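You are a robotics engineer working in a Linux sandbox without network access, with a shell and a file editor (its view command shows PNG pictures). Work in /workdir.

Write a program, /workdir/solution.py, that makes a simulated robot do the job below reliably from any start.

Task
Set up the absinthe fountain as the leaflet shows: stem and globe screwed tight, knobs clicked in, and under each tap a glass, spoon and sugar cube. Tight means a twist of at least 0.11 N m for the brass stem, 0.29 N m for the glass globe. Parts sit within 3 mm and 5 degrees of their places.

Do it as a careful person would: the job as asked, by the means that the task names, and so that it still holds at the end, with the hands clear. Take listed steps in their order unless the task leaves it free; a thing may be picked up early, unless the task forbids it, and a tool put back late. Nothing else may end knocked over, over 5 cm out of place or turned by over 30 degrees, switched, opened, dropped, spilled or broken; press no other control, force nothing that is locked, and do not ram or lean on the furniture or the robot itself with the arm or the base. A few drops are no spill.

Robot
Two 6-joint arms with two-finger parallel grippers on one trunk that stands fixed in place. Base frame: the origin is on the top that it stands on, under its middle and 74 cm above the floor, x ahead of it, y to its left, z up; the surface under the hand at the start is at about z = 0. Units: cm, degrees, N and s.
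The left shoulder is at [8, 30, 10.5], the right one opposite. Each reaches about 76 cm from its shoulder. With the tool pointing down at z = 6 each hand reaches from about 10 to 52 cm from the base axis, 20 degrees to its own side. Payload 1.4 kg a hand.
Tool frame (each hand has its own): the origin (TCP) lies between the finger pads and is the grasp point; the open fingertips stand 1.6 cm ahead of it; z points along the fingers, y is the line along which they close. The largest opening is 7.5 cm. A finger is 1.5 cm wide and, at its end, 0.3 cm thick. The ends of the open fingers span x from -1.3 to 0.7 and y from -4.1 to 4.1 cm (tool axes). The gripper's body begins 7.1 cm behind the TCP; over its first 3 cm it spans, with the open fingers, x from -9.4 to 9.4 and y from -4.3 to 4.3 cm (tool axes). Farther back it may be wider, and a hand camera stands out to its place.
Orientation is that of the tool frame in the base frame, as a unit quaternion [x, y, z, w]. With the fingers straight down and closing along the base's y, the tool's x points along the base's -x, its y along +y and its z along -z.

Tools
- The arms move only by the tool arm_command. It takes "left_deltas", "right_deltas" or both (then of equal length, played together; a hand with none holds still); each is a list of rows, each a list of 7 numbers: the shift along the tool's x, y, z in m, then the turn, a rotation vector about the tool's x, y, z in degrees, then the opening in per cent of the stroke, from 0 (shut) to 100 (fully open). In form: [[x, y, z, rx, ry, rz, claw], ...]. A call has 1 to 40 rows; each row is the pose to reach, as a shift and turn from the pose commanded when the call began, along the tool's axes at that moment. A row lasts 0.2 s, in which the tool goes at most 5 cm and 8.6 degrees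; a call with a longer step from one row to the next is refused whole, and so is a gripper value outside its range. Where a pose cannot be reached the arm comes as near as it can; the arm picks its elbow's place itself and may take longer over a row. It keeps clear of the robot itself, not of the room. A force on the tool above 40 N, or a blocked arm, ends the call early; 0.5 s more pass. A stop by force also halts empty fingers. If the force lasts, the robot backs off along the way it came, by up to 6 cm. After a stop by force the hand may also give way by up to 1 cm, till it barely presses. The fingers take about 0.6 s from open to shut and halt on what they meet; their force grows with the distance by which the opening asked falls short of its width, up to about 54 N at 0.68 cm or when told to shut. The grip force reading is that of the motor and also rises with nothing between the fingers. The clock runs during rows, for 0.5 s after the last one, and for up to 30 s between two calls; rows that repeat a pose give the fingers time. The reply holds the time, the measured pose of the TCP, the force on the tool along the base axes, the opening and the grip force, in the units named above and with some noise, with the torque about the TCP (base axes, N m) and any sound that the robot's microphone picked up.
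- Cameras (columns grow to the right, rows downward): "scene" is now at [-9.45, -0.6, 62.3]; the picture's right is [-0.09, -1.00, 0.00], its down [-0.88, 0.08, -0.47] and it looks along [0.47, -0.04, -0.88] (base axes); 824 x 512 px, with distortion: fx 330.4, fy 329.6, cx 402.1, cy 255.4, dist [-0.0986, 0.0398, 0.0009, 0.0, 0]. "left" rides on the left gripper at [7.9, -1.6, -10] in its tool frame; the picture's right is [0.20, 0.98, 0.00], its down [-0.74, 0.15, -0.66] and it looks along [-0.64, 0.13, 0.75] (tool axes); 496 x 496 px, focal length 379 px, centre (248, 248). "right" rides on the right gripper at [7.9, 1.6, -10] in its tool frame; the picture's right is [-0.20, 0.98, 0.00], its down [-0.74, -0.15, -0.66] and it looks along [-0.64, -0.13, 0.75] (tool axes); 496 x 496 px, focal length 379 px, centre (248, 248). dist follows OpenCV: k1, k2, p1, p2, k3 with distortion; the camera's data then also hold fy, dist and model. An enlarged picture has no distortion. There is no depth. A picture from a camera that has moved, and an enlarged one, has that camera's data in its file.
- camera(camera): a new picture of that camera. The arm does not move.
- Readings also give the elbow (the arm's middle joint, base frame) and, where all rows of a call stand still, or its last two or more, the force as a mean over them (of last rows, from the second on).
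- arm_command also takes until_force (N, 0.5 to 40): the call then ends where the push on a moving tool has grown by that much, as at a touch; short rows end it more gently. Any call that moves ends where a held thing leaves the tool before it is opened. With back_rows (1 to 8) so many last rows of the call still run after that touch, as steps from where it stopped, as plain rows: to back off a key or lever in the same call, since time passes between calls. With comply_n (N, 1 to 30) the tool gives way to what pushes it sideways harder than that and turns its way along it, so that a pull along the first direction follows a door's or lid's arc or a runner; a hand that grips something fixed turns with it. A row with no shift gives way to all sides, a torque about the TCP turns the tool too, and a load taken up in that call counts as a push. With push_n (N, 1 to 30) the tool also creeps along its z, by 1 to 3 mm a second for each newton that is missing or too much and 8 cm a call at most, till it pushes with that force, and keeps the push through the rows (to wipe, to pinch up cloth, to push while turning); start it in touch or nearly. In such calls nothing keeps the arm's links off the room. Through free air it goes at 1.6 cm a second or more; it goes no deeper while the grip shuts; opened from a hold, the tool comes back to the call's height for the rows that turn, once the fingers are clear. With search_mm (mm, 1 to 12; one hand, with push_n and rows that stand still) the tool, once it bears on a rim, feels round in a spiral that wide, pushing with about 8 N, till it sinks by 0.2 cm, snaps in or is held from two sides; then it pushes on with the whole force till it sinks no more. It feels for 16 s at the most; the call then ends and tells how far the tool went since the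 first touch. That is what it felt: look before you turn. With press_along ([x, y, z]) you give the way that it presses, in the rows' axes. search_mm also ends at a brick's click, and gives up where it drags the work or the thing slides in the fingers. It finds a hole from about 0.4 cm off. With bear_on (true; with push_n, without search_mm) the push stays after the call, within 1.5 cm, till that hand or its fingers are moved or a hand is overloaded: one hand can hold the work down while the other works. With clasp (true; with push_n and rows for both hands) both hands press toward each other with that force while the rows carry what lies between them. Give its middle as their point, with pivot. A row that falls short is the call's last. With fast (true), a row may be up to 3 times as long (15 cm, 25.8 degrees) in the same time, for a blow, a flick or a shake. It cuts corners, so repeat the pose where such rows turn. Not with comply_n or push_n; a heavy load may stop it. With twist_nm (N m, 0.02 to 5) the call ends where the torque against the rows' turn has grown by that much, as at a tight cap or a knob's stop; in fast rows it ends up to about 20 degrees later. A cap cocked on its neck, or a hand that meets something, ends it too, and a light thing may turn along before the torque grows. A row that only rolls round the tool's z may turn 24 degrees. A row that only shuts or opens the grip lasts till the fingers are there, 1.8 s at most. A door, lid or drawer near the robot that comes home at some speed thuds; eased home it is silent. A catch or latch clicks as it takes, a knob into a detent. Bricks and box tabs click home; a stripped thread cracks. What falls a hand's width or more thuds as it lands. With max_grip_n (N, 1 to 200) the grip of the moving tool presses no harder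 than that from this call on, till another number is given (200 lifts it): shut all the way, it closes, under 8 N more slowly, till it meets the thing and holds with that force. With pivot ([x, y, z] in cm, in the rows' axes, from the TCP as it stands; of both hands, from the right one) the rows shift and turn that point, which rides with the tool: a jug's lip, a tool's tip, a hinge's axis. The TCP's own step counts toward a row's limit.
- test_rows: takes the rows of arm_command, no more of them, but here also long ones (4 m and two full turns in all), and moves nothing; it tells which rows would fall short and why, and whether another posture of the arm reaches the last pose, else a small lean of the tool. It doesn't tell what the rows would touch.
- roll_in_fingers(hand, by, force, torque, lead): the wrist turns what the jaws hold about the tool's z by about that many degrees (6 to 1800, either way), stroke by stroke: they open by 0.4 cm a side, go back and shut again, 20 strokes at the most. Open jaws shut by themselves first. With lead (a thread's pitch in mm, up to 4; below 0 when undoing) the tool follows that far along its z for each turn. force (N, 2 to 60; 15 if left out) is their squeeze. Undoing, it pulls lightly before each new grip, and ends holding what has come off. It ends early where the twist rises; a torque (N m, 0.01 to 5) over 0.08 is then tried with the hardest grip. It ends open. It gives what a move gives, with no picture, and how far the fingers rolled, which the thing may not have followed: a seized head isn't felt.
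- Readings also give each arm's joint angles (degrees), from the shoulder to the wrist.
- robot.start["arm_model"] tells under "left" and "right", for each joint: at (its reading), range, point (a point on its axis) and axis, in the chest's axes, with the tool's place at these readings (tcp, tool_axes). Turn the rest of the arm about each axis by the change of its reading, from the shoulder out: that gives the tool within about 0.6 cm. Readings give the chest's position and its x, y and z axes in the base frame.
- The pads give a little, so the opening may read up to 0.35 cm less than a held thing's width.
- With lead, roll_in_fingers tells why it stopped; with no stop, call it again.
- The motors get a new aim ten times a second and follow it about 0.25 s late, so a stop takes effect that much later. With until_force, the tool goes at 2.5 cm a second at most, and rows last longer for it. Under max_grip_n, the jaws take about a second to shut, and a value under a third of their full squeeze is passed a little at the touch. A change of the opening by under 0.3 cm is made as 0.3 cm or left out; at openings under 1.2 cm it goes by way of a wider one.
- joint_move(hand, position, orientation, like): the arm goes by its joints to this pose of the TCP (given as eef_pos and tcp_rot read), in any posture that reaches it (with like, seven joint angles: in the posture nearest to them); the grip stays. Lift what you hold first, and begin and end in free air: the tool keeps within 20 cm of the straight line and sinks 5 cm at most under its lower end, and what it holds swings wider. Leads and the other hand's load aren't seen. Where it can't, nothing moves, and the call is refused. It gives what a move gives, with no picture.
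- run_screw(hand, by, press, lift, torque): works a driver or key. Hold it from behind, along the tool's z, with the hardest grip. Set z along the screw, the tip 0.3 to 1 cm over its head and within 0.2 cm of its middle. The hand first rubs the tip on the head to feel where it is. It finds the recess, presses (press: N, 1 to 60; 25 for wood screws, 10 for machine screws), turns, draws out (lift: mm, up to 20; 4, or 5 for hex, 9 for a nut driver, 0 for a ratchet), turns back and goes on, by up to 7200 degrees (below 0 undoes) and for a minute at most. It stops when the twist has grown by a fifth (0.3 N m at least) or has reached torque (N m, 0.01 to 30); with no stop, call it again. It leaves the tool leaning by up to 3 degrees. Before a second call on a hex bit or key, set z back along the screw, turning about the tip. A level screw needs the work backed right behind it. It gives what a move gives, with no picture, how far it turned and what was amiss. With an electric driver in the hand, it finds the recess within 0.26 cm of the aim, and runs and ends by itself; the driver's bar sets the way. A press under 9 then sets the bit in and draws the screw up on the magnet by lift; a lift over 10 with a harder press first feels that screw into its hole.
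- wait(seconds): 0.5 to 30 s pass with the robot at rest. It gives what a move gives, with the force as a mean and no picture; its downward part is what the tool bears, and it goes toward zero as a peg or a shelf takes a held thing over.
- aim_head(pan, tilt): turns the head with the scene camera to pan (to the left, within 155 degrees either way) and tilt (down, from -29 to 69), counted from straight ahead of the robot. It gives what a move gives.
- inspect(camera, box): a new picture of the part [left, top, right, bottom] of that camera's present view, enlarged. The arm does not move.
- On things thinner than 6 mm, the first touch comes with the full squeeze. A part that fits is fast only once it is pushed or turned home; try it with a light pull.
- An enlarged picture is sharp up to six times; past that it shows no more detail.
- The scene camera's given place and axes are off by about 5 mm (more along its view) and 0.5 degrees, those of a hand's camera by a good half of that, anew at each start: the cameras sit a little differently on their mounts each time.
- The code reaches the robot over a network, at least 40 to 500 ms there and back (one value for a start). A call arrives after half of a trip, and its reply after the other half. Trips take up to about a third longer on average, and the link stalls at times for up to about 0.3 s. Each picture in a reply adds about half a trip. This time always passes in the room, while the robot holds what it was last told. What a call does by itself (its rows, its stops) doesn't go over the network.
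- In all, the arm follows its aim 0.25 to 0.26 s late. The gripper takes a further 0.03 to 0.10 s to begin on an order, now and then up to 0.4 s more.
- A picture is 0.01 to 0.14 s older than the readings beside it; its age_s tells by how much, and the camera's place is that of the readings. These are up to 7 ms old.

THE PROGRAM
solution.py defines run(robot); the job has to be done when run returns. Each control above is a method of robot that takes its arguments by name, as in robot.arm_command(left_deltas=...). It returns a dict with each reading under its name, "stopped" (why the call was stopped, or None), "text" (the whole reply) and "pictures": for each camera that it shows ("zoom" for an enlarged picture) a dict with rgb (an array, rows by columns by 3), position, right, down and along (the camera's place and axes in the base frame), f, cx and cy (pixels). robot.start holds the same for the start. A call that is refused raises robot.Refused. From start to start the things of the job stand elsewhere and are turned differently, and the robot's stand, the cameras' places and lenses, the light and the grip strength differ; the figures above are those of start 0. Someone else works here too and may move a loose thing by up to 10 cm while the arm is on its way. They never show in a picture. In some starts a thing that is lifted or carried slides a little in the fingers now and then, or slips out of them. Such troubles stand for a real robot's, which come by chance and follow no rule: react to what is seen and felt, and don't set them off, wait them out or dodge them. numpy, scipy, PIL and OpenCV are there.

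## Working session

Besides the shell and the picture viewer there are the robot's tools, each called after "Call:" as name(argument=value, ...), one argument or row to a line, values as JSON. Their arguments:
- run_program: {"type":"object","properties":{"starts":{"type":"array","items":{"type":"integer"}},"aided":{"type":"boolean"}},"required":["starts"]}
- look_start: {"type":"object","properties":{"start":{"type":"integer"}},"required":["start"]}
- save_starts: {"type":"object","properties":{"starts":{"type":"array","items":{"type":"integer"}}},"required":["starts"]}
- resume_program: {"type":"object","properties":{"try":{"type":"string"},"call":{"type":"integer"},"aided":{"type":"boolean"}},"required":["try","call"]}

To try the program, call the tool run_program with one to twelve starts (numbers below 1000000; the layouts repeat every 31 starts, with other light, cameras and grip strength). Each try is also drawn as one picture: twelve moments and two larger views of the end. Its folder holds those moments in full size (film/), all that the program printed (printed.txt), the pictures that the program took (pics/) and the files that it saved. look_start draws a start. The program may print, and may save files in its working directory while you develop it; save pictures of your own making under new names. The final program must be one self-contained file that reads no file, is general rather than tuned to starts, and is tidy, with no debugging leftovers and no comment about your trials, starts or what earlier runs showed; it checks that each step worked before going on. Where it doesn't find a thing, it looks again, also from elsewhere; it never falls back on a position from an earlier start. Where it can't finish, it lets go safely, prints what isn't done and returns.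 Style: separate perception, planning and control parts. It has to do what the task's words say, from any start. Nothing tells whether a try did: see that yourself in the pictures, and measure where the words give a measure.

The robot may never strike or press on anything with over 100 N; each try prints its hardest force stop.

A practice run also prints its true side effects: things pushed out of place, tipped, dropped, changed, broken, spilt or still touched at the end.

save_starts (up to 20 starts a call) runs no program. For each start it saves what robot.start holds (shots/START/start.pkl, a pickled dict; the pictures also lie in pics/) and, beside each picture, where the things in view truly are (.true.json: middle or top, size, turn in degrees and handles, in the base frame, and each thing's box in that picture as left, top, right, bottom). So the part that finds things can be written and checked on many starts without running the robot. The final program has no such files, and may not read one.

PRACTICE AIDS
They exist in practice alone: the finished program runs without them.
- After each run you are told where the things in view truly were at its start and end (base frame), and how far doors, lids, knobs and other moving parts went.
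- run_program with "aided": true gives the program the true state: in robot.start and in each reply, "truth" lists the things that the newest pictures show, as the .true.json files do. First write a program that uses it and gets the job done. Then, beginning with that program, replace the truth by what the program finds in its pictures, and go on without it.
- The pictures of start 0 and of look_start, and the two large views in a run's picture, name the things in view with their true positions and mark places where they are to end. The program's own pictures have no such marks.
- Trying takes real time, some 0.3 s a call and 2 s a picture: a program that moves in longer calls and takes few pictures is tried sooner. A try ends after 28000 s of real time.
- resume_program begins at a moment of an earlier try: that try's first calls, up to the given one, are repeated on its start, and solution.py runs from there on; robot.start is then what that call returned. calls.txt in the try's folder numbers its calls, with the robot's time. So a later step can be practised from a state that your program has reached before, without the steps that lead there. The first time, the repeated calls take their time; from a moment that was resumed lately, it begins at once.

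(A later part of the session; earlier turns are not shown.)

```bash
cd /workdir && ls && wc -l src/*.py && cat build.py && cat src/00_head.py src/10_geometry.py src/20_shapes.py
```

```text
build.py
data
dev.py
exp
mont.py
pics
runs
shots
show_truth.py
solution.py
src
start0
    16 src/00_head.py
    99 src/10_geometry.py
   395 src/20_shapes.py
   335 src/30_vision.py
   162 src/35_search.py
   153 src/40_arm.py
   138 src/45_room.py
   226 src/47_grasps.py
   181 src/50_rig.py
   127 src/52_scout.py
   284 src/55_hands.py
    87 src/kin0.py
  2203 total
"""build.py [extra files]: solution.py = sources (+ development extras)"""
import glob,sys
open('/workdir/solution.py','w').write(''.join(open(f).read() for f in sorted(glob.glob('/workdir/src/[0-9]*.py'))+sys.argv[1:]))
"""Sets up the absinthe fountain with a two-armed robot.

The file has five parts: geometry, the shapes of the things, perception (outlines of known
shapes fitted to pictures), planning (kinematics, clearance, grasps, paths) and control (moves
steered by the cameras), followed by the leaflet's steps. Units are cm, degrees and N.
"""
import collections
import functools
import itertools
import math

import cv2
import numpy as np
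from scipy.sparse.csgraph import dijkstra
from scipy.spatial import ConvexHull
from scipy.spatial.transform import Rotation


# ------------------------------------------------------------------------------------------------
# Geometry
# ------------------------------------------------------------------------------------------------

UP = np.array([0.0, 0.0, 1.0])


def spin(axis, degrees):
    """4x4 turn about coordinate axis 0, 1 or 2; an array of angles gives an array of turns."""
    angle = np.radians(degrees)
    i, j = (axis + 1) % 3, (axis + 2) % 3
    T = np.zeros(np.shape(angle) + (4, 4))
    T[..., axis, axis] = T[..., 3, 3] = 1
    T[..., i, i] = T[..., j, j] = np.cos(angle)
    T[..., j, i] = np.sin(angle)
    T[..., i, j] = -np.sin(angle)
    return T


def rot_x(degrees):
    return spin(0, degrees)


def rot_y(degrees):
    return spin(1, degrees)


def rot_z(degrees):
    return spin(2, degrees)


def shift(x, y, z):
    T = np.zeros(np.broadcast(x, y, z).shape + (4, 4)) + np.eye(4)
    T[..., 0, 3], T[..., 1, 3], T[..., 2, 3] = x, y, z
    return T


def pose_of(rotation, position):
    T = np.eye(4)
    T[:3, :3], T[:3, 3] = rotation, position
    return T


def inverse(T):
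    return np.linalg.inv(T)


def apply(T, points):
    """Carries points by one pose or by a stack of poses."""
    points = np.asarray(points, float)
    if T.ndim == 2:
        return points @ T[:3, :3].T + T[:3, 3]
    return points @ np.swapaxes(T[..., :3, :3], -1, -2) + T[..., None, :3, 3]


def from_twist(twist):
    """Pose from a shift and a rotation vector in radians."""
    return pose_of(cv2.Rodrigues(np.array(twist[3:], float))[0], twist[:3])


def to_twist(T):
    return np.concatenate([T[:3, 3], Rotation.from_matrix(T[:3, :3]).as_rotvec()])


def gap(A, B):
    """Distance and angle between two poses."""
    cosine = (np.sum(A[:3, :3] * B[:3, :3]) - 1) / 2
    return norm(A[:3, 3] - B[:3, 3]), math.degrees(math.acos(min(1.0, max(-1.0, cosine))))


def norm(v):
    return np.linalg.norm(v, axis=-1)


def unit(v):
    v = np.asarray(v, float)
    return v / np.maximum(norm(v), 1e-12)[..., None]


def wrap(degrees, period=360):
    return (degrees + period / 2) % period - period / 2


def heading(v):
    return math.degrees(math.atan2(v[1], v[0]))


def lean(T):
    """Angle between a pose's z axis and the vertical."""
    return math.degrees(math.acos(min(1.0, max(-1.0, T[2, 2]))))


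def straight(A, B, step=2.0, turn=6.0):
    """Poses along the straight way from A (left out) to B."""
    twist = to_twist(inverse(A) @ B)
    count = int(max(norm(twist[:3]) / step, math.degrees(norm(twist[3:])) / turn)) + 1
    return [A @ from_twist(twist * i / count) for i in range(1, count + 1)]


# ------------------------------------------------------------------------------------------------
# Shapes
# ------------------------------------------------------------------------------------------------

# How the inside of an outline differs from what lies round it, as weights on log(R, G, B).
TINTS = {
    "none": (0.0, 0.0, 0.0),
    "brass": (0.45, 0.45, -0.9),
    "green": (-0.75, 0.85, -0.1),
    "white": (0.0, 0.35, 0.65),
    "steel": (-0.7, 0.1, 0.9),
    "clear": (-0.8, 0.0, 0.8),
    "dark": (-0.6, -0.4, -0.1),
    "wood": (0.7, 0.4, -0.4),
}
TINT_INDEX = {name: i for i, name in enumerate(TINTS)}
TINT_TABLE = np.array(list(TINTS.values()))
COMPASS = unit([way for way in itertools.product((-1, 0, 1), repeat=3) if any(way)])


class Convex:
    """A convex solid, kept as half spaces."""

    def __init__(self, points):
        hull = ConvexHull(points)
        self.corners = hull.points[hull.vertices]
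        self.planes = np.unique(hull.equations.round(4), axis=0)
        bevels = np.column_stack([COMPASS, -(self.corners @ COMPASS.T).max(0)])
        self.bevelled = np.vstack([self.planes, bevels]).T
        self.centre = (self.corners.min(0) + self.corners.max(0)) / 2
        self.radius = norm(self.corners - self.centre).max()

    def hides(self, points, eye):
        """Which of the points lie behind this solid as seen from the eye."""
        rays = eye - points
        along = np.clip(((self.centre - points) * rays).sum(1) / (rays * rays).sum(1), 0, 1)
        hidden = norm(points + along[:, None] * rays - self.centre) < self.radius
        if hidden.any():
            height = points[hidden] @ self.planes[:, :3].T + self.planes[:, 3] + 0.03
            rate = rays[hidden] @ self.planes[:, :3].T
            rate[np.abs(rate) < 1e-9] = 1e-9
            enter = np.where(rate < 0, -height / rate, 0).max(1)
            leave = np.where(rate > 0, -height / rate, 1).min(1)
            hidden[hidden] = np.maximum(enter, 0) < np.minimum(leave, 1)
        return hidden


def box_corners(x, y, z):
    return np.array(list(itertools.product(x, y, z)), float)


def rod(a, b, radius, far_radius=None, sides=10):
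    """Corners of a many-sided rod from a to b."""
    a, b = np.array(a, float), np.array(b, float)
    axis = unit(b - a)
    u = unit(np.cross(axis, [1, 0, 0] if abs(axis[0]) < 0.9 else [0, 1, 0]))
    angle = np.arange(sides) * 2 * np.pi / sides
    ring = np.outer(np.cos(angle), u) + np.outer(np.sin(angle), np.cross(axis, u))
    return np.vstack([a + radius * ring, b + (radius if far_radius is None else far_radius) * ring])


class Shape:
    """A rigid shape: its edges, its turned surfaces and the convex solids that fill it."""

    def __init__(self, spacing=0.12):
        self.spacing = spacing
        self.edges = np.zeros((0, 14))   # point, tangent, two face normals, tint, kind
        self.lathes = []
        self.solids = []

    def _add_edges(self, points, tangent, first, second, tint, kind):
        columns = [np.broadcast_to(c, points.shape) for c in (points, tangent, first, second)]
        tail = np.broadcast_to([TINT_INDEX[tint], kind], (len(points), 2))
        self.edges = np.vstack([self.edges, np.hstack(columns + [tail])])

    def _add_line(self, a, b, first, second, tint, kind):
        count = round(norm(b - a) / self.spacing)
        if count:
            share = (np.arange(count)[:, None] + 0.5) / count
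            self._add_edges(a + share * (b - a), unit(b - a), first, second, tint, kind)

    def solid(self, points):
        self.solids.append(Convex(points))
        return self

    def lathe(self, profile, tint, at=np.eye(4), filled=True, ends=True):
        """A turned surface. The (radius, height) profile runs upward along the outside."""
        profile = np.array(profile, float)
        self.lathes.append((profile, at, TINT_INDEX[tint]))
        steps = unit(np.diff(profile, axis=0))
        normals = np.column_stack([steps[:, 1], -steps[:, 0]])
        for i in range(1, len(profile) - 1) if ends else ():
            (radius, height), before, after = profile[i], normals[i - 1], normals[i]
            convex = before[0] * after[1] - before[1] * after[0] > 0
            sharp = before @ after < math.cos(math.radians(50))
            angle = np.linspace(0, 2 * np.pi, max(12, int(6.3 * radius / self.spacing)), False)
            out = np.column_stack([np.cos(angle), np.sin(angle), 0 * angle])
            turned = [v @ at[:3, :3].T for v in (np.cross(UP, out), before[0] * out + before[1] * UP,
                                                 after[0] * out + after[1] * UP)]
            if convex or sharp:
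                self._add_edges(apply(at, radius * out + height * UP), *turned, tint,
                                convex + 2 * sharp)
        for (r0, z0), (r1, z1) in zip(profile, profile[1:]) if filled else ():
            if z1 > z0 + 0.05:
                self.solid(apply(at, rod([0, 0, z0], [0, 0, z1], max(r0, 0.01), max(r1, 0.01), 12)))
        return self

    def plate(self, outline, low, high, tint):
        """A flat piece with a counter-clockwise outline, or a slot with a clockwise one."""
        ring = np.column_stack([outline, np.zeros(len(outline))])
        sides = np.cross(unit(np.roll(ring, -1, 0) - ring), UP)
        for a, b, side, before in zip(ring, np.roll(ring, -1, 0), sides, np.roll(sides, 1, 0)):
            self._add_line(a + high * UP, b + high * UP, side, UP, tint, 3)
            self._add_line(a + low * UP, b + low * UP, side, -UP, tint, 3)
            self._add_line(a + low * UP, a + high * UP, side, before, tint, 3)
        return self

    def block(self, points, tint):
        """The convex body round the points."""
        hull = ConvexHull(points)
        for i, (corners, others) in enumerate(zip(hull.simplices, hull.neighbors)):
            for k, j in enumerate(others):
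                first, second = hull.equations[i, :3], hull.equations[j, :3]
                if j > i and first @ second < 0.9999:
                    a, b = hull.points[np.delete(corners, k)]
                    self._add_line(a, b, first, second, tint, 1 + 2 * (first @ second < 0.6))
        return self.solid(points)

    def loft(self, sections, tint):
        """A body through counter-clockwise cross sections, given from its root to its free end."""
        sections = np.array(sections, float)
        for low, high in zip(sections, sections[1:]):
            across = np.roll(low + high, -1, 0) - (low + high)
            sides = unit(np.cross(across, high - low + np.roll(high - low, -1, 0)))
            for a, b, side, before in zip(low, high, sides, np.roll(sides, 1, 0)):
                self._add_line(a, b, side, before, tint, 1)
            self.solid(np.vstack([low, high]))
        for a, b, side in zip(high, np.roll(high, -1, 0), sides):
            self._add_line(a, b, side, UP, tint, 1)
        return self

    def corners(self):
        return np.vstack([solid.corners for solid in self.solids])

    def bounds(self):
        return np.array([self.corners.min(0), self.corners.max(0)])

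    def skin(self):
        """Points spread thinly through the shape."""
        points = np.vstack([self.corners] + [(s.corners[:, None] * k + s.corners * (1 - k)).reshape(-1, 3)
                                             for s in self.solids for k in (0.25, 0.5)])
        cell = max(0.8, min(self.bounds[1] - self.bounds[0]) / 4)
        return points[np.unique(np.round(points / cell), axis=0, return_index=True)[1]]

    def distance(self, points):
        """From points to the shape; never more than the true distance, and below zero inside."""
        return np.min([(points @ s.bevelled[:3] + s.bevelled[3]).max(-1) for s in self.solids], 0)

    def outline(self, eye):
        """Edges as seen from the eye: points, tangents, outward ways, tints, and which are rims."""
        e = self.edges
        sight = eye - e[:, :3]
        first, second = (sight * e[:, 6:9]).sum(1) > 0, (sight * e[:, 9:12]).sum(1) > 0
        rim = (first != second) & (e[:, 13] % 2 == 1)
        keep = rim | (first & second & (e[:, 13] >= 2))
        e = e[keep]
        rows = [np.column_stack([e[:, :6], e[:, 6:9] + e[:, 9:12], e[:, 12], rim[keep]])]
        for profile, at, tint in self.lathes:
            x, y, z = apply(inverse(at), eye)
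            for a, b in zip(profile, profile[1:]):
                count = round(norm(b - a) / self.spacing)
                nr, nz = unit([b[1] - a[1], a[0] - b[0]])
                if not count or nr < 0.05:
                    continue
                cosine = (a[0] - nz / nr * (z - a[1])) / max(math.hypot(x, y), 1e-6)
                for side in (1, -1) if abs(cosine) < 1 else ():
                    angle = math.atan2(y, x) + side * math.acos(cosine)
                    plane = np.array([[math.cos(angle), math.sin(angle), 0], UP]) @ at[:3, :3].T
                    row = np.empty((count, 11))
                    share = (np.arange(count)[:, None] + 0.5) / count
                    row[:, :3] = (a + share * (b - a)) @ plane + at[:3, 3]
                    row[:, 3:] = [*(unit(b - a) @ plane), *(np.array([nr, nz]) @ plane), tint, 1]
                    rows.append(row)
        return np.vstack(rows)


def mirrored(half):
    """Counter-clockwise outline from its right half, given from the bottom up."""
    return half + [(-x, y) for x, y in reversed(half)]


def rounded_box(x, y, z, radius):
    inner = box_corners(*[(a + radius, b - radius) for a, b in (x, y, z)])
    return (inner[:, None] + radius * COMPASS).reshape(-1, 3)


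SLAB_TOP, BOSS_TOP, STUD_TOP = 2.12, 4.0, 5.1  # heights on the base
RING_X = 9.8                                   # rings, from the base's middle
STEM_COLLAR, STEM_TOP = 12.25, 16.3
HUB_HEIGHT, SOCKET_X, SOCKET_TOP = 3.0, 7.5, 2.4
KNOB_PIN, KNOB_HEIGHT = 1.4, 3.6
GLASS_HEIGHT, GLOBE_HEIGHT, LID_PLUG = 10.05, 11.2, 0.7
SPOON_THICKNESS, CUBE_SIZE = 0.2, 1.6
REST_HEIGHT, DISH_FLOOR = 1.6, 0.4


def base_shape():
    top = SLAB_TOP
    shape = Shape(0.2).block(rounded_box((-14, 14), (-5.75, 5.75), (0.3, top), 0.2), "white")
    shape.lathe([(0, top), (3.58, top), (3.58, 2.4), (1.82, 3.18), (1.6, BOSS_TOP), (0, BOSS_TOP)], "brass")
    shape.lathe([(0.35, BOSS_TOP), (0.35, STUD_TOP), (0, STUD_TOP)], "brass")
    for x in (-RING_X, RING_X):
        shape.lathe([(2.9, top), (3.2, top), (3.2, 2.5), (2.9, 2.5), (2.9, top), (3.2, top)], "brass",
                    shift(x, 0, 0), filled=False)
    return shape


def stem_shape():
    return Shape().lathe([(0, 0), (1.58, 0), (1.49, 1.35), (0.89, 2.25), (1.22, 5.1), (1.21, 9.5),
                          (0.88, 11.05), (1.47, 11.77), (1.47, STEM_COLLAR), (0.58, STEM_COLLAR),
                          (0.58, 15.1), (0.36, 15.25), (0.36, STEM_TOP), (0, STEM_TOP)], "brass")


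def crossarm_shape():
    shape = Shape().lathe([(0, 0), (1.64, 0), (1.64, HUB_HEIGHT), (0.61, HUB_HEIGHT), (0.61, 2.5)], "brass")
    for turn in (rot_z(0), rot_z(180)):
        shape.lathe([(0, 0.2), (0.55, 0.2), (0.99, 0.6), (0.99, SOCKET_TOP), (0.46, SOCKET_TOP),
                     (0.46, 2)], "brass", turn @ shift(SOCKET_X, 0, 0))
        tube = turn @ shift(0, 0, 1.2) @ rot_y(90)
        shape.lathe([(0.48, 1.6), (0.48, SOCKET_X - 1)], "brass", tube, ends=False)
        shape.lathe([(0.28, SOCKET_X + 1), (0.28, 9.5)], "brass", tube, ends=False)
        shape.lathe([(0, 0.25), (0.28, 0.25), (0.28, 0.9)], "brass", turn @ shift(RING_X, 0, 0))
    return shape


def knob_shape():
    shape = Shape(0.06)
    shape.lathe([(0, 0), (0.28, 0), (0.38, 0.17), (0.38, KNOB_PIN), (0.78, KNOB_PIN), (0.78, 1.8),
                 (0.7, 1.8)], "brass")
    return shape.lathe([(0.7, 1.8), (0.87, 2.15), (0.86, 3.3), (0.65, 3.55), (0, KNOB_HEIGHT)], "green")


def glass_shape():
    return Shape().lathe([(0, 0), (2.48, 0), (2.48, 0.3), (0.76, 0.92), (0.72, 2.5), (1.18, 3.3),
                          (1.87, 4.1), (2.1, 5.5), (2.5, 7.8), (2.9, GLASS_HEIGHT),
                          (0, GLASS_HEIGHT)], "green")


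def globe_shape():
    shape = Shape().lathe([(0, 0), (2.12, 0), (1.9, 1.6), (1.5, 1.6)], "brass")
    shape.lathe([(1.9, 1.6), (3.1, 2.2), (3.9, 2.9), (4.3, 3.6), (4.77, 5.4), (4.72, 6.3), (4.15, 7.9),
                 (3.5, 8.5), (2.54, 9.2), (2.54, 9.7)], "clear")
    return shape.lathe([(2.5, 9.7), (2.68, 9.7), (2.68, GLOBE_HEIGHT), (0, GLOBE_HEIGHT)], "brass")


def lid_shape():
    return Shape(0.1).lathe([(0, 0), (2.22, 0), (2.22, LID_PLUG), (2.8, LID_PLUG), (2.8, 1.0),
                             (1.7, 1.7), (0.5, 2.1), (0.78, 2.55), (0.75, 3.5), (0.54, 3.8), (0, 3.8)],
                            "brass")


def spoon_shape():
    """The origin is under the middle of the slots; the tip points along y."""
    handle = [(0.3, -8.92), (0.54, -8.6), (0.4, -4.0)]
    blade = [(0.4, -4.0), (1.7, -3.1), (1.78, -2.7), (1.52, 2.4), (1.35, 2.8), (0.15, 4.17)]
    shape = Shape(0.1).plate(mirrored(handle + blade[1:]), 0, SPOON_THICKNESS, "steel")
    for x, y in itertools.product((-0.9, 0, 0.9), (-1.8, -0.1, 1.6)):
        slot = [(x - 0.13, y - 0.6), (x - 0.13, y + 0.6), (x + 0.13, y + 0.6), (x + 0.13, y - 0.6)]
        shape.plate(slot, SPOON_THICKNESS - 0.01, SPOON_THICKNESS, "none")
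    for half in (handle, blade):
        shape.solid([(x, y, z) for x, y in mirrored(half) for z in (0, SPOON_THICKNESS)])
    return shape


def cube_shape():
    return Shape(0.08).block(box_corners((-0.78, 0.78), (-0.78, 0.78), (0.02, 1.58)), "white")


def rest_shape():
    shape = Shape(0.15).block(box_corners((-3.4, 3.4), (-0.5, 0.5), (0, 0.8)), "wood")
    for x in (-3.9, 3.9):
        shape.block(box_corners((x - 0.5, x + 0.5), (-4.8, 4.8), (0, REST_HEIGHT)), "wood")
    return shape


def dish_shape():
    half = [(4.3, -3.35), (4.75, -3.2), (4.95, -2.7), (4.95, 2.7), (4.75, 3.2), (4.3, 3.35)]
    shape = Shape(0.15).plate(mirrored(half), 0.1, 0.7, "dark")
    shape.solid([(x, y, z) for x, y in mirrored(half) for z in (0.1, DISH_FLOOR)])
    for side in (1, -1):
        shape.solid(box_corners((-4.3, 4.3), (2.9 * side, 3.35 * side), (0.1, 0.7)))
        shape.solid(box_corners((4.5 * side, 4.95 * side), (-2.7, 2.7), (0.1, 0.7)))
    return shape


def leaflet_shape():
    """The board faces toward -x; the origin is under the middle of its lower edge."""
    shape = Shape(0.5).block([(x, y, z) for x, z in ((0, 0.2), (0.2, 0.1), (12.4, 26.5), (12.6, 26.4))
                              for y in (-21, 21)], "white")
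    return shape.solid([(x, y, z) for x, z in ((1, 0), (19.3, 0), (13, 26)) for y in (-20.8, 20.8)])


def pick_block_shape():
    shape = Shape(0.25).block(box_corners((-10, 10), (-2.25, 2.25), (0, 2.6)), "wood")
    return shape.solid(box_corners((-9, 9), (-0.9, 0.9), (2.6, 13.2)))


SHAPES = {"base": base_shape(), "stem": stem_shape(), "crossarm": crossarm_shape(),
          "knob": knob_shape(), "glass": glass_shape(), "globe": globe_shape(), "lid": lid_shape(),
          "spoon": spoon_shape(), "cube": cube_shape(), "rest": rest_shape(), "dish": dish_shape(),
          "block": Shape(0.15).block(box_corners((-5, 5), (-1.8, 1.8), (0, 2)), "wood"),
          "stand": Shape(0.3).block(box_corners((-13.5, 13.5), (-3.5, 3.5), (0, 3.2)), "dark"),
          "leaflet": leaflet_shape(), "pick block": pick_block_shape()}

PARTS = {"stem": 1, "glass": 2, "spoon": 2, "cube": 2, "crossarm": 1, "knob": 2, "globe": 1, "lid": 1}

# The turns about its axis that leave each thing looking the same; round things go by ten degrees.
TURNS = {kind: rot_z(np.arange(0, 360, {"stem": 10, "glass": 10, "knob": 10, "globe": 10, "lid": 10, "cube": 90,
                                        "spoon": 360, "leaflet": 360}.get(kind, 180))) for kind in SHAPES}


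def resting_poses(shape, leans):
    """Poses in which a shape lies on the table, on the faces of its hull nearest to these leans."""
    planes, poses = ConvexHull(shape.corners).equations, []
    for degrees in leans:
        down = -rot_y(degrees)[2, :3]
        down = planes[(planes[:, :3] @ down).argmax(), :3]
        pose = rot_y(math.degrees(math.atan2(math.hypot(*down[:2]), -down[2])))
        middle = apply(pose, shape.bounds.mean(0))
        poses.append(shift(-middle[0], -middle[1], -apply(pose, shape.corners)[:, 2].min()) @ pose)
    return poses


# How each thing may lie on the table; the first way is the usual one.
RESTS = {kind: [np.eye(4)] for kind in SHAPES} | {kind: resting_poses(SHAPES[kind], leans) for kind, leans in {
    "stem": (90, 0), "knob": (90,), "glass": (0, 90)}.items()}
RESTS["spoon"].insert(0, shift(0, 0, REST_HEIGHT))

# The heights at which things lie on other things.
FLOORS = {"base": SLAB_TOP, "dish": DISH_FLOOR}

# Cross sections of a finger in the tool frame: z, the two limits of x, and the two limits of y
# counted from the gripping face.
FINGER = np.array([[-6.5, 0.78, -9.4, 0.6, 2.7], [-5, 0.78, -6.7, 0.42, 2.3], [-3, 0.79, -4.41, 0.19, 1.47],
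                   [-1.5, 0.8, -3.08, 0.1, 0.8], [0, 0.76, -1.72, 0.01, 0.53], [1, 0.76, -0.85, 0, 0.34],
                   [1.6, 0.7, -0.35, 0.01, 0.28]])
OPENING = 7.5


@functools.cache
def fingers_shape(width):
    shape = Shape(0.1)
    for side in (1, -1):
        shape.loft([[(x, side * (width / 2 + y), z) for x, y in ((a, c), (a, d), (b, d), (b, c))][::side]
                    for z, a, b, c, d in FINGER[1:]], "dark")
    return shape


@functools.cache
def finger_balls(width):
    """Balls (x, y, z, radius) that fill both fingers."""
    balls = []
    for z in (1.45, 1.0, 0.5, -0.1, -0.9, -1.8, -2.9, -4.1, -5.4):
        front, back, inner, outer = (np.interp(z, FINGER[:, 0], FINGER[:, i]) for i in range(1, 5))
        radius = (outer - inner) / 2
        for x in np.linspace(front - radius, back + radius, int((front - back) / (3.2 * radius)) + 1):
            balls += [(x, side * (width / 2 + inner + radius), z, radius) for side in (1, -1)]
    return np.array(balls)


def hand_balls(side):
    """Balls that fill the gripper's body, its motor and its camera."""
    body = [(x, y, -7.8, 1.8) for x in (-8.2, -5.6, -3, -0.4) for y in (-4, -1.4, 1.4, 4)]
    motor = [(-4.4, 0, z, 3.6) for z in (-11.5, -14.5, -17.5, -20)] + [(-8.3, 0, -10.2, 2)]
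    stalk = [(x, -0.15 * side * (x + 2), -12.3, 1.1) for x in (0.5, 2.8, 5.1)]
    return np.array(body + motor + stalk + [(8.7, -1.75 * side, -11.3, 2.5)])


PALM = Shape().solid(box_corners((-9.4, 0.9), (-5, 5), (-9, -6.2))).solid(rod((-4.4, 0, -9), (-4.4, 0, -20), 3.2))


def lens_mount_shape(side):
    shape = Shape().solid(rod((-1.6, 0, -12.5), (7, -1.5 * side, -12), 0.7))
    return shape.solid(rod((8.7, -1.75 * side, -13.2), (8.7, -1.75 * side, -9.8), 2))


# The links of an arm as rods in their own frames: link, one end, the other end, radius.
LINKS = [(1, (0, 0, 0), (0, 0, 26.4), 4.3), (2, (0, 0, 0), (-6, 0, 3), 4.8),
         (2, (-6, 0, 0), (-6, 0, 24.5), 3.8), (3, (0, 0, 0), (0, 0, 7.4), 4.3)]
PEDESTAL = Shape().solid(rod((0, 0, -10.5), (0, 0, 4), 5.5)).solid(box_corners((-6, 6), (-10, 10), (-10.5, -9)))
```

```bash
cd /workdir && cat src/30_vision.py
```

```text
# ------------------------------------------------------------------------------------------------
# Perception: fitting outlines to pictures
# ------------------------------------------------------------------------------------------------

def scatter(spread, at=np.eye(4)):
    """Covariance of a pose from spreads (cm, then degrees) along and about the axes of `at`."""
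    spread = np.repeat(spread, 3) if len(spread) == 2 else np.array(spread, float)
    R = at[:3, :3]
    carry = np.block([[R, np.cross(at[:3, 3], R.T).T], [0 * R, R]])
    carry = carry * np.maximum(spread * np.repeat([1, np.pi / 180], 3), 1e-5)
    return carry @ carry.T


class Frame:
    """A pose relative to a parent frame. With a spread (cm and degrees) a fit may change it."""

    def __init__(self, pose=np.eye(4), spread=None, parent=None):
        self.parent = parent
        self.reset(pose, spread)

    def reset(self, pose=None, spread=None):
        self.pose = self.expected = self.pose if pose is None else pose
        self.posterior = self.covariance = scatter(spread) if np.ndim(spread) == 1 else spread

    @property
    def world(self):
        return self.pose if self.parent is None else self.parent.world @ self.pose

    def chain(self):
        """The frames that a fit may change, from this one up."""
        above = self.parent.chain() if self.parent else []
        return above if self.covariance is None else [self] + above


class Thing:
    """A shape at a frame."""

    def __init__(self, kind, frame, shape=None):
        self.kind, self.frame, self.shape = kind, frame, shape or SHAPES[kind]

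    @property
    def pose(self):
        return self.frame.world

    @property
    def position(self):
        return self.frame.world[:3, 3]

    @property
    def middle(self):
        return apply(self.pose, self.shape.bounds.mean(0))

    def corners(self):
        return apply(self.pose, self.shape.corners)


def stand(thing, pose, slide, turn, parent=None):
    """Says that a thing rests at about this pose: it may be off sideways and about the vertical."""
    thing.frame.parent = parent
    thing.frame.reset(pose if parent is None else inverse(parent.world) @ pose)
    level = inverse(pose) @ shift(*thing.middle)
    thing.frame.reset(spread=scatter((slide, slide, 0.02, 0.15, 0.15, turn), level))


def camera_pose(picture):
    axes = np.column_stack([picture["right"], picture["down"], picture["along"]])
    u, _, v = np.linalg.svd(axes)
    return pose_of(u @ v, picture["position"])


class View:
    """A picture without distortion, taken from a camera frame."""

    def __init__(self, picture, frame, blockers=()):
        self.frame, self.blockers = frame, list(blockers)
        self.rgb = np.ascontiguousarray(picture["rgb"])
        self.f, self.centre = float(picture["f"]), np.array([picture["cx"], picture["cy"]], float)
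        self.size = np.array(self.rgb.shape[1::-1])
        self._blurred, self._slopes = {}, {}

    def blurred(self, sigma):
        if sigma not in self._blurred:
            self._blurred[sigma] = cv2.GaussianBlur(self.rgb.astype(np.float32), (0, 0), sigma)
        return self._blurred[sigma]

    def project(self, points):
        """Pixels and depths of points."""
        local = apply(inverse(self.frame.world), points)
        depth = local[..., 2]
        return self.f * local[..., :2] / np.maximum(depth, 1e-3)[..., None] + self.centre, depth

    def pixel_rates(self, points):
        """How the pixels of points change as the points move: one 2x3 matrix a point."""
        pixels, depth = self.project(points)
        axes = self.frame.world[:3, :3].T
        rates = self.f * axes[:2] - (pixels - self.centre)[:, :, None] * axes[2]
        return rates / np.maximum(depth, 1e-3)[:, None, None]

    def inside(self, pixels, margin=0):
        return ((pixels > margin) & (pixels < self.size - margin)).all(-1)

    def on_level(self, pixels, height):
        """Where the rays through pixels meet a level plane."""
        T = self.frame.world
        flat = (np.asarray(pixels, float) - self.centre) / self.f
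        rays = np.concatenate([flat, np.ones(flat.shape[:-1] + (1,))], -1) @ T[:3, :3].T
        return T[:3, 3] + rays * (height - T[2, 3]) / np.minimum(rays[..., 2:], -1e-3)

    def sample(self, image, pixels):
        spots = (pixels - 0.5).astype(np.float32)
        return cv2.remap(image, spots[..., 0], spots[..., 1], cv2.INTER_LINEAR,
                         borderMode=cv2.BORDER_REPLICATE)

    def slopes(self, tint, sigma):
        """Gradient of a tint across the picture, squashed to lengths under one."""
        if (tint, sigma) not in self._slopes:
            weights = TINT_TABLE[tint] if tint else np.full(3, 0.33)
            level = np.log(self.blurred(1.0) + 20) @ weights.astype(np.float32)
            slope = np.dstack([cv2.Sobel(level, cv2.CV_32F, *d, scale=1 / 8) for d in ((1, 0), (0, 1))])
            length = np.sqrt((slope * slope).sum(2, keepdims=True))
            slope *= length / (length * length + 0.022 ** 2)
            slope = cv2.GaussianBlur(slope, (0, 0), sigma) * (0.6 + 0.45 * sigma)
            self._slopes[tint, sigma] = slope / np.maximum(1, norm(slope))[..., None]
        return self._slopes[tint, sigma]

    def edge_strength(self, pixels, normals, tints, sigma):
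        """How well the picture shows edges with these outward normals at these pixels."""
        strength = np.zeros(pixels.shape[:-1], np.float32)
        for tint in np.unique(tints):
            chosen = tints == tint
            slope = self.sample(self.slopes(tint, sigma), pixels[:, chosen])
            across = -(slope * normals[..., chosen, :]).sum(-1)
            lengthwise = np.abs(slope[..., 0] * normals[..., chosen, 1]
                                - slope[..., 1] * normals[..., chosen, 0])
            strength[:, chosen] = np.maximum((across if tint else 0.5 * np.abs(across))
                                             - 0.7 * lengthwise, 0)
        return strength * self.inside(pixels)


def hidden_by(things, points, eye):
    hidden = np.zeros(len(points), bool)
    for thing in things:
        back = inverse(thing.pose)
        local, local_eye = apply(back, points), apply(back, eye)
        for solid in thing.shape.solids:
            hidden |= solid.hides(local, local_eye)
    return hidden


class Trace:
    """The visible outline of one thing in one view, and the picture's edges near it."""

    def __init__(self, view, thing, others, limit=260):
        self.view, self.thing = view, thing
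        T, eye = thing.pose, view.frame.world[:3, 3]
        rows = thing.shape.outline(apply(inverse(T), eye))
        pixels, depth = view.project(apply(T, rows[:, :3]))
        whole = max(len(rows), 1)
        rows = rows[view.inside(pixels, 3) & (depth > 2)]
        share = len(rows) / whole
        rows = rows[np.linspace(0, len(rows) - 1, min(len(rows), 2 * limit)).astype(int)]
        rows = rows[~hidden_by([thing], apply(T, rows[:, :3]), eye)]
        bare = max(len(rows), 1)
        blockers = [t for t in others if t is not thing] + view.blockers
        rows = rows[~hidden_by(blockers, apply(T, rows[:, :3]), eye)]
        self.visible = share * len(rows) / bare
        rows = rows[np.linspace(0, len(rows) - 1, min(len(rows), limit)).astype(int)]
        self.local, self.rim = rows[:, :3], rows[:, 10] > 0
        self.tints = np.where(self.rim, rows[:, 9], 0).astype(int)
        rates = view.pixel_rates(self.points())
        tangent = unit(np.einsum("nij,nj->ni", rates, rows[:, 3:6] @ T[:3, :3].T))
        outward = np.einsum("nij,nj->ni", rates, rows[:, 6:9] @ T[:3, :3].T)
        self.normals = tangent[:, ::-1] * [1, -1]
        self.normals *= np.where((self.normals * outward).sum(1) < 0, -1, 1)[:, None]
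        self.scale = view.f / max(norm(self.points().mean(0) - eye), 1) if len(rows) else 1
        self.noise = math.hypot(0.55, 0.018 * self.scale)
        self.support = 0.0

    def __len__(self):
        return len(self.local)

    def points(self):
        return apply(self.thing.pose, self.local)

    def find_edges(self, reach):
        """Notes the four best edges along each normal, within so many pixels."""
        step = max(1.0, reach / 24)
        offsets = np.arange(-math.ceil(reach / step) - 3, math.ceil(reach / step) + 4) * step
        self.anchors = self.view.project(self.points())[0]
        line = self.anchors[:, None] + offsets[:, None] * self.normals[:, None]
        image = self.view.blurred(0.7 if step < 1.5 else 1.5)
        side = (self.normals[:, ::-1] * [1, -1])[:, None] * step
        colours = sum(self.view.sample(image, line + k * side) for k in (-2.5, -1, 1, 2.5)) / 4
        change = (colours[:, :-2] - colours[:, 2:]) / (cv2.blur(colours, (9, 1))[:, 1:-1] + 20)
        light = change.mean(2, keepdims=True)
        strength = np.sqrt((0.55 * light[..., 0]) ** 2 + ((change - light) ** 2).sum(2))
        tinted = (change * TINT_TABLE[self.tints][:, None]).sum(2)
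        strength = strength + 0.8 * np.maximum(tinted, 0)
        a, b, c = strength[:, :-2], strength[:, 1:-1], strength[:, 2:]
        fitting = np.clip(0.45 + 1.6 * tinted[:, 1:-1] / (b + 1e-6), 0.15, 1)
        quality = ((b > a) & (b >= c)) * b * b / (b * b + 0.06 ** 2) * fitting
        quality *= self.view.inside(line[:, 2:-2], 1) * np.sqrt(b / (b.max(1, keepdims=True) + 1e-6))
        where = offsets[2:-2] + step * 0.5 * (a - c) / np.minimum(a - 2 * b + c, -1e-6)
        best = np.argsort(-quality, axis=1)[:, :4]
        self.offsets = np.take_along_axis(where, best, 1)
        self.quality = np.take_along_axis(quality, best, 1)

    def misses(self, width):
        """Distance from each outline point to its edge, and the trust in that edge."""
        moved = ((self.view.project(self.points())[0] - self.anchors) * self.normals).sum(1)
        miss = self.offsets - moved[:, None]
        likely = self.quality * np.exp(-0.5 * (miss / width) ** 2)
        total = likely.sum(1)
        return (likely * miss).sum(1) / (total + 1e-9), total / (total + 0.12)


class Fit:
    """Moves the free frames of views and things until the outlines lie on the pictures' edges.

    The pairs of view and thing are taken in turn, each searched for only as far as the earlier
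    ones leave it uncertain. A pair whose outline the picture does not bear out is left out.
    """

    def __init__(self, pairs, others=(), least_support=0.45):
        self.others = list({id(t): t for t in list(others) + [t for _, t in pairs]}.values())
        frames = [f for view, thing in pairs for f in view.frame.chain() + thing.frame.chain()]
        self.frames = list({id(f): f for f in frames}.values())
        self.prior = np.zeros((6 * len(self.frames),) * 2)
        for i, frame in enumerate(self.frames):
            self.prior[6 * i:6 * i + 6, 6 * i:6 * i + 6] = np.linalg.inv(frame.covariance)
        self.covariance = np.linalg.inv(self.prior)
        self.traces = []
        self.random = np.random.default_rng(0)
        for view, thing in pairs:
            self._take_up(view, thing, least_support)
        self.traces = [Trace(t.view, t.thing, self.others) for t in self.traces]
        self.traces = [t for t in self.traces if len(t) >= 12]
        for trace in self.traces:
            trace.find_edges(4 * trace.noise + 2)
        self._settle(self.traces, (1.6, 1.3, 1.1, 1.1))
        for i, frame in enumerate(self.frames):
            frame.posterior = self.covariance[6 * i:6 * i + 6, 6 * i:6 * i + 6]

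    def support(self, thing, view=None):
        """The best share of a thing's outline that a picture bore out."""
        return max([t.support for t in self.traces if t.thing is thing and view in (None, t.view)],
                   default=0.0)

    def _rates(self, trace):
        """How the outline's pixels change with each free frame."""
        points = trace.points()
        pixel = trace.view.pixel_rates(points)
        rates = np.zeros((len(points), 2, 6 * len(self.frames)))
        for sign, owner in ((1, trace.thing.frame), (-1, trace.view.frame)):
            for frame in owner.chain():
                T, i = frame.world, 6 * self.frames.index(frame)
                rates[:, :, i:i + 3] += sign * pixel @ T[:3, :3]
                rates[:, :, i + 3:i + 6] += sign * np.cross((points - T[:3, 3])[:, None], pixel) @ T[:3, :3]
        return rates

    def _move(self, step):
        for i, frame in enumerate(self.frames):
            frame.pose = frame.pose @ from_twist(step[6 * i:6 * i + 6])

    def _search(self, trace):
        """Tries many poses within the present uncertainty and moves to the best one."""
        pick = np.linspace(0, len(trace) - 1, min(len(trace), 110)).astype(int)
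        root = np.linalg.cholesky(self.covariance + 1e-12 * np.eye(len(self.covariance)))
        rates = self._rates(trace)[pick] @ root / math.sqrt(len(pick))
        _, sizes, ways = np.linalg.svd(rates.reshape(-1, len(root)), full_matrices=False)
        used = sizes > 0.8
        if not used.any() or sizes[0] < 1.5 * trace.noise:
            return
        sizes, ways = sizes[used], ways[used]
        moves = (rates @ ways.T * math.sqrt(len(pick))).reshape(-1, len(sizes)).T
        pixels = trace.view.project(trace.points()[pick])[0]
        best, width = np.zeros((1, len(sizes))), np.full(len(sizes), 1.25)
        sigmas = [s for s in (12, 6, 3, 1.5) if s < max(sizes[0] / 2, 2)]
        for sigma in sigmas + sigmas[-1:]:
            count = 1500 if len(best) == 1 and sizes[0] > 6 else 600
            trials = best[np.arange(count) % len(best)]
            trials[len(best):] += width * self.random.normal(size=trials[len(best):].shape)
            spots = pixels + (trials @ moves).reshape(count, -1, 2)
            score = trace.view.edge_strength(spots, trace.normals[pick], trace.tints[pick], sigma)
            score = score.mean(1) - 0.006 * (trials * trials).sum(1)
            best, width = trials[np.argsort(-score)[:12]], np.minimum(0.8 * sigma / sizes, 0.6)
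        self._move(root @ ways.T @ best[0])

    def _settle(self, traces, widths):
        """Least-squares steps with edges trusted within these multiples of their noise."""
        for width in widths:
            matrix = self.prior.copy()
            drift = [to_twist(inverse(f.expected) @ f.pose) for f in self.frames]
            pull = -self.prior @ np.concatenate(drift or [[]])
            for trace in traces:
                miss, trust = trace.misses(trace.noise * (width if trace is traces[-1] else min(width, 2)))
                trace.support = float(trust[trace.rim].mean()) if trace.rim.any() else 0.0
                rates = (self._rates(trace) * trace.normals[:, :, None]).sum(1)
                weight = trust * min(1, 40 / len(trace)) / trace.noise ** 2
                matrix += rates.T @ (weight[:, None] * rates)
                pull += rates.T @ (weight * miss)
            self.covariance = np.linalg.inv(matrix)
            self._move(self.covariance @ pull)

    def _take_up(self, view, thing, least_support):
        before, covariance = [f.pose for f in self.frames], self.covariance
        trace = Trace(view, thing, self.others)
        if len(trace) >= 12:
            self._search(trace)
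        for widths in ((5, 3.5, 2.5, 2), (2.5, 1.8, 1.4, 1.2, 1.2)):
            trace = Trace(view, thing, self.others)
            if len(trace) < 12:
                break
            trace.find_edges(2.5 * widths[0] * trace.noise)
            self._settle(self.traces + [trace], widths)
        if len(trace) >= 12 and trace.support >= least_support:
            self.traces.append(trace)
        else:
            self.covariance = covariance
            for frame, pose in zip(self.frames, before):
                frame.pose = pose


def agreement(views, thing, others):
    """The share of a thing's visible outline that the views bear out, and how much of it is visible."""
    borne = seen = 0.0
    for view in views:
        trace = Trace(view, thing, others)
        if len(trace) >= 12 and trace.rim.any():
            trace.find_edges(4 * trace.noise + 2)
            borne += trace.visible * trace.misses(1.2 * trace.noise)[1][trace.rim].mean()
            seen += trace.visible
    return borne / max(seen, 1e-6), seen
```

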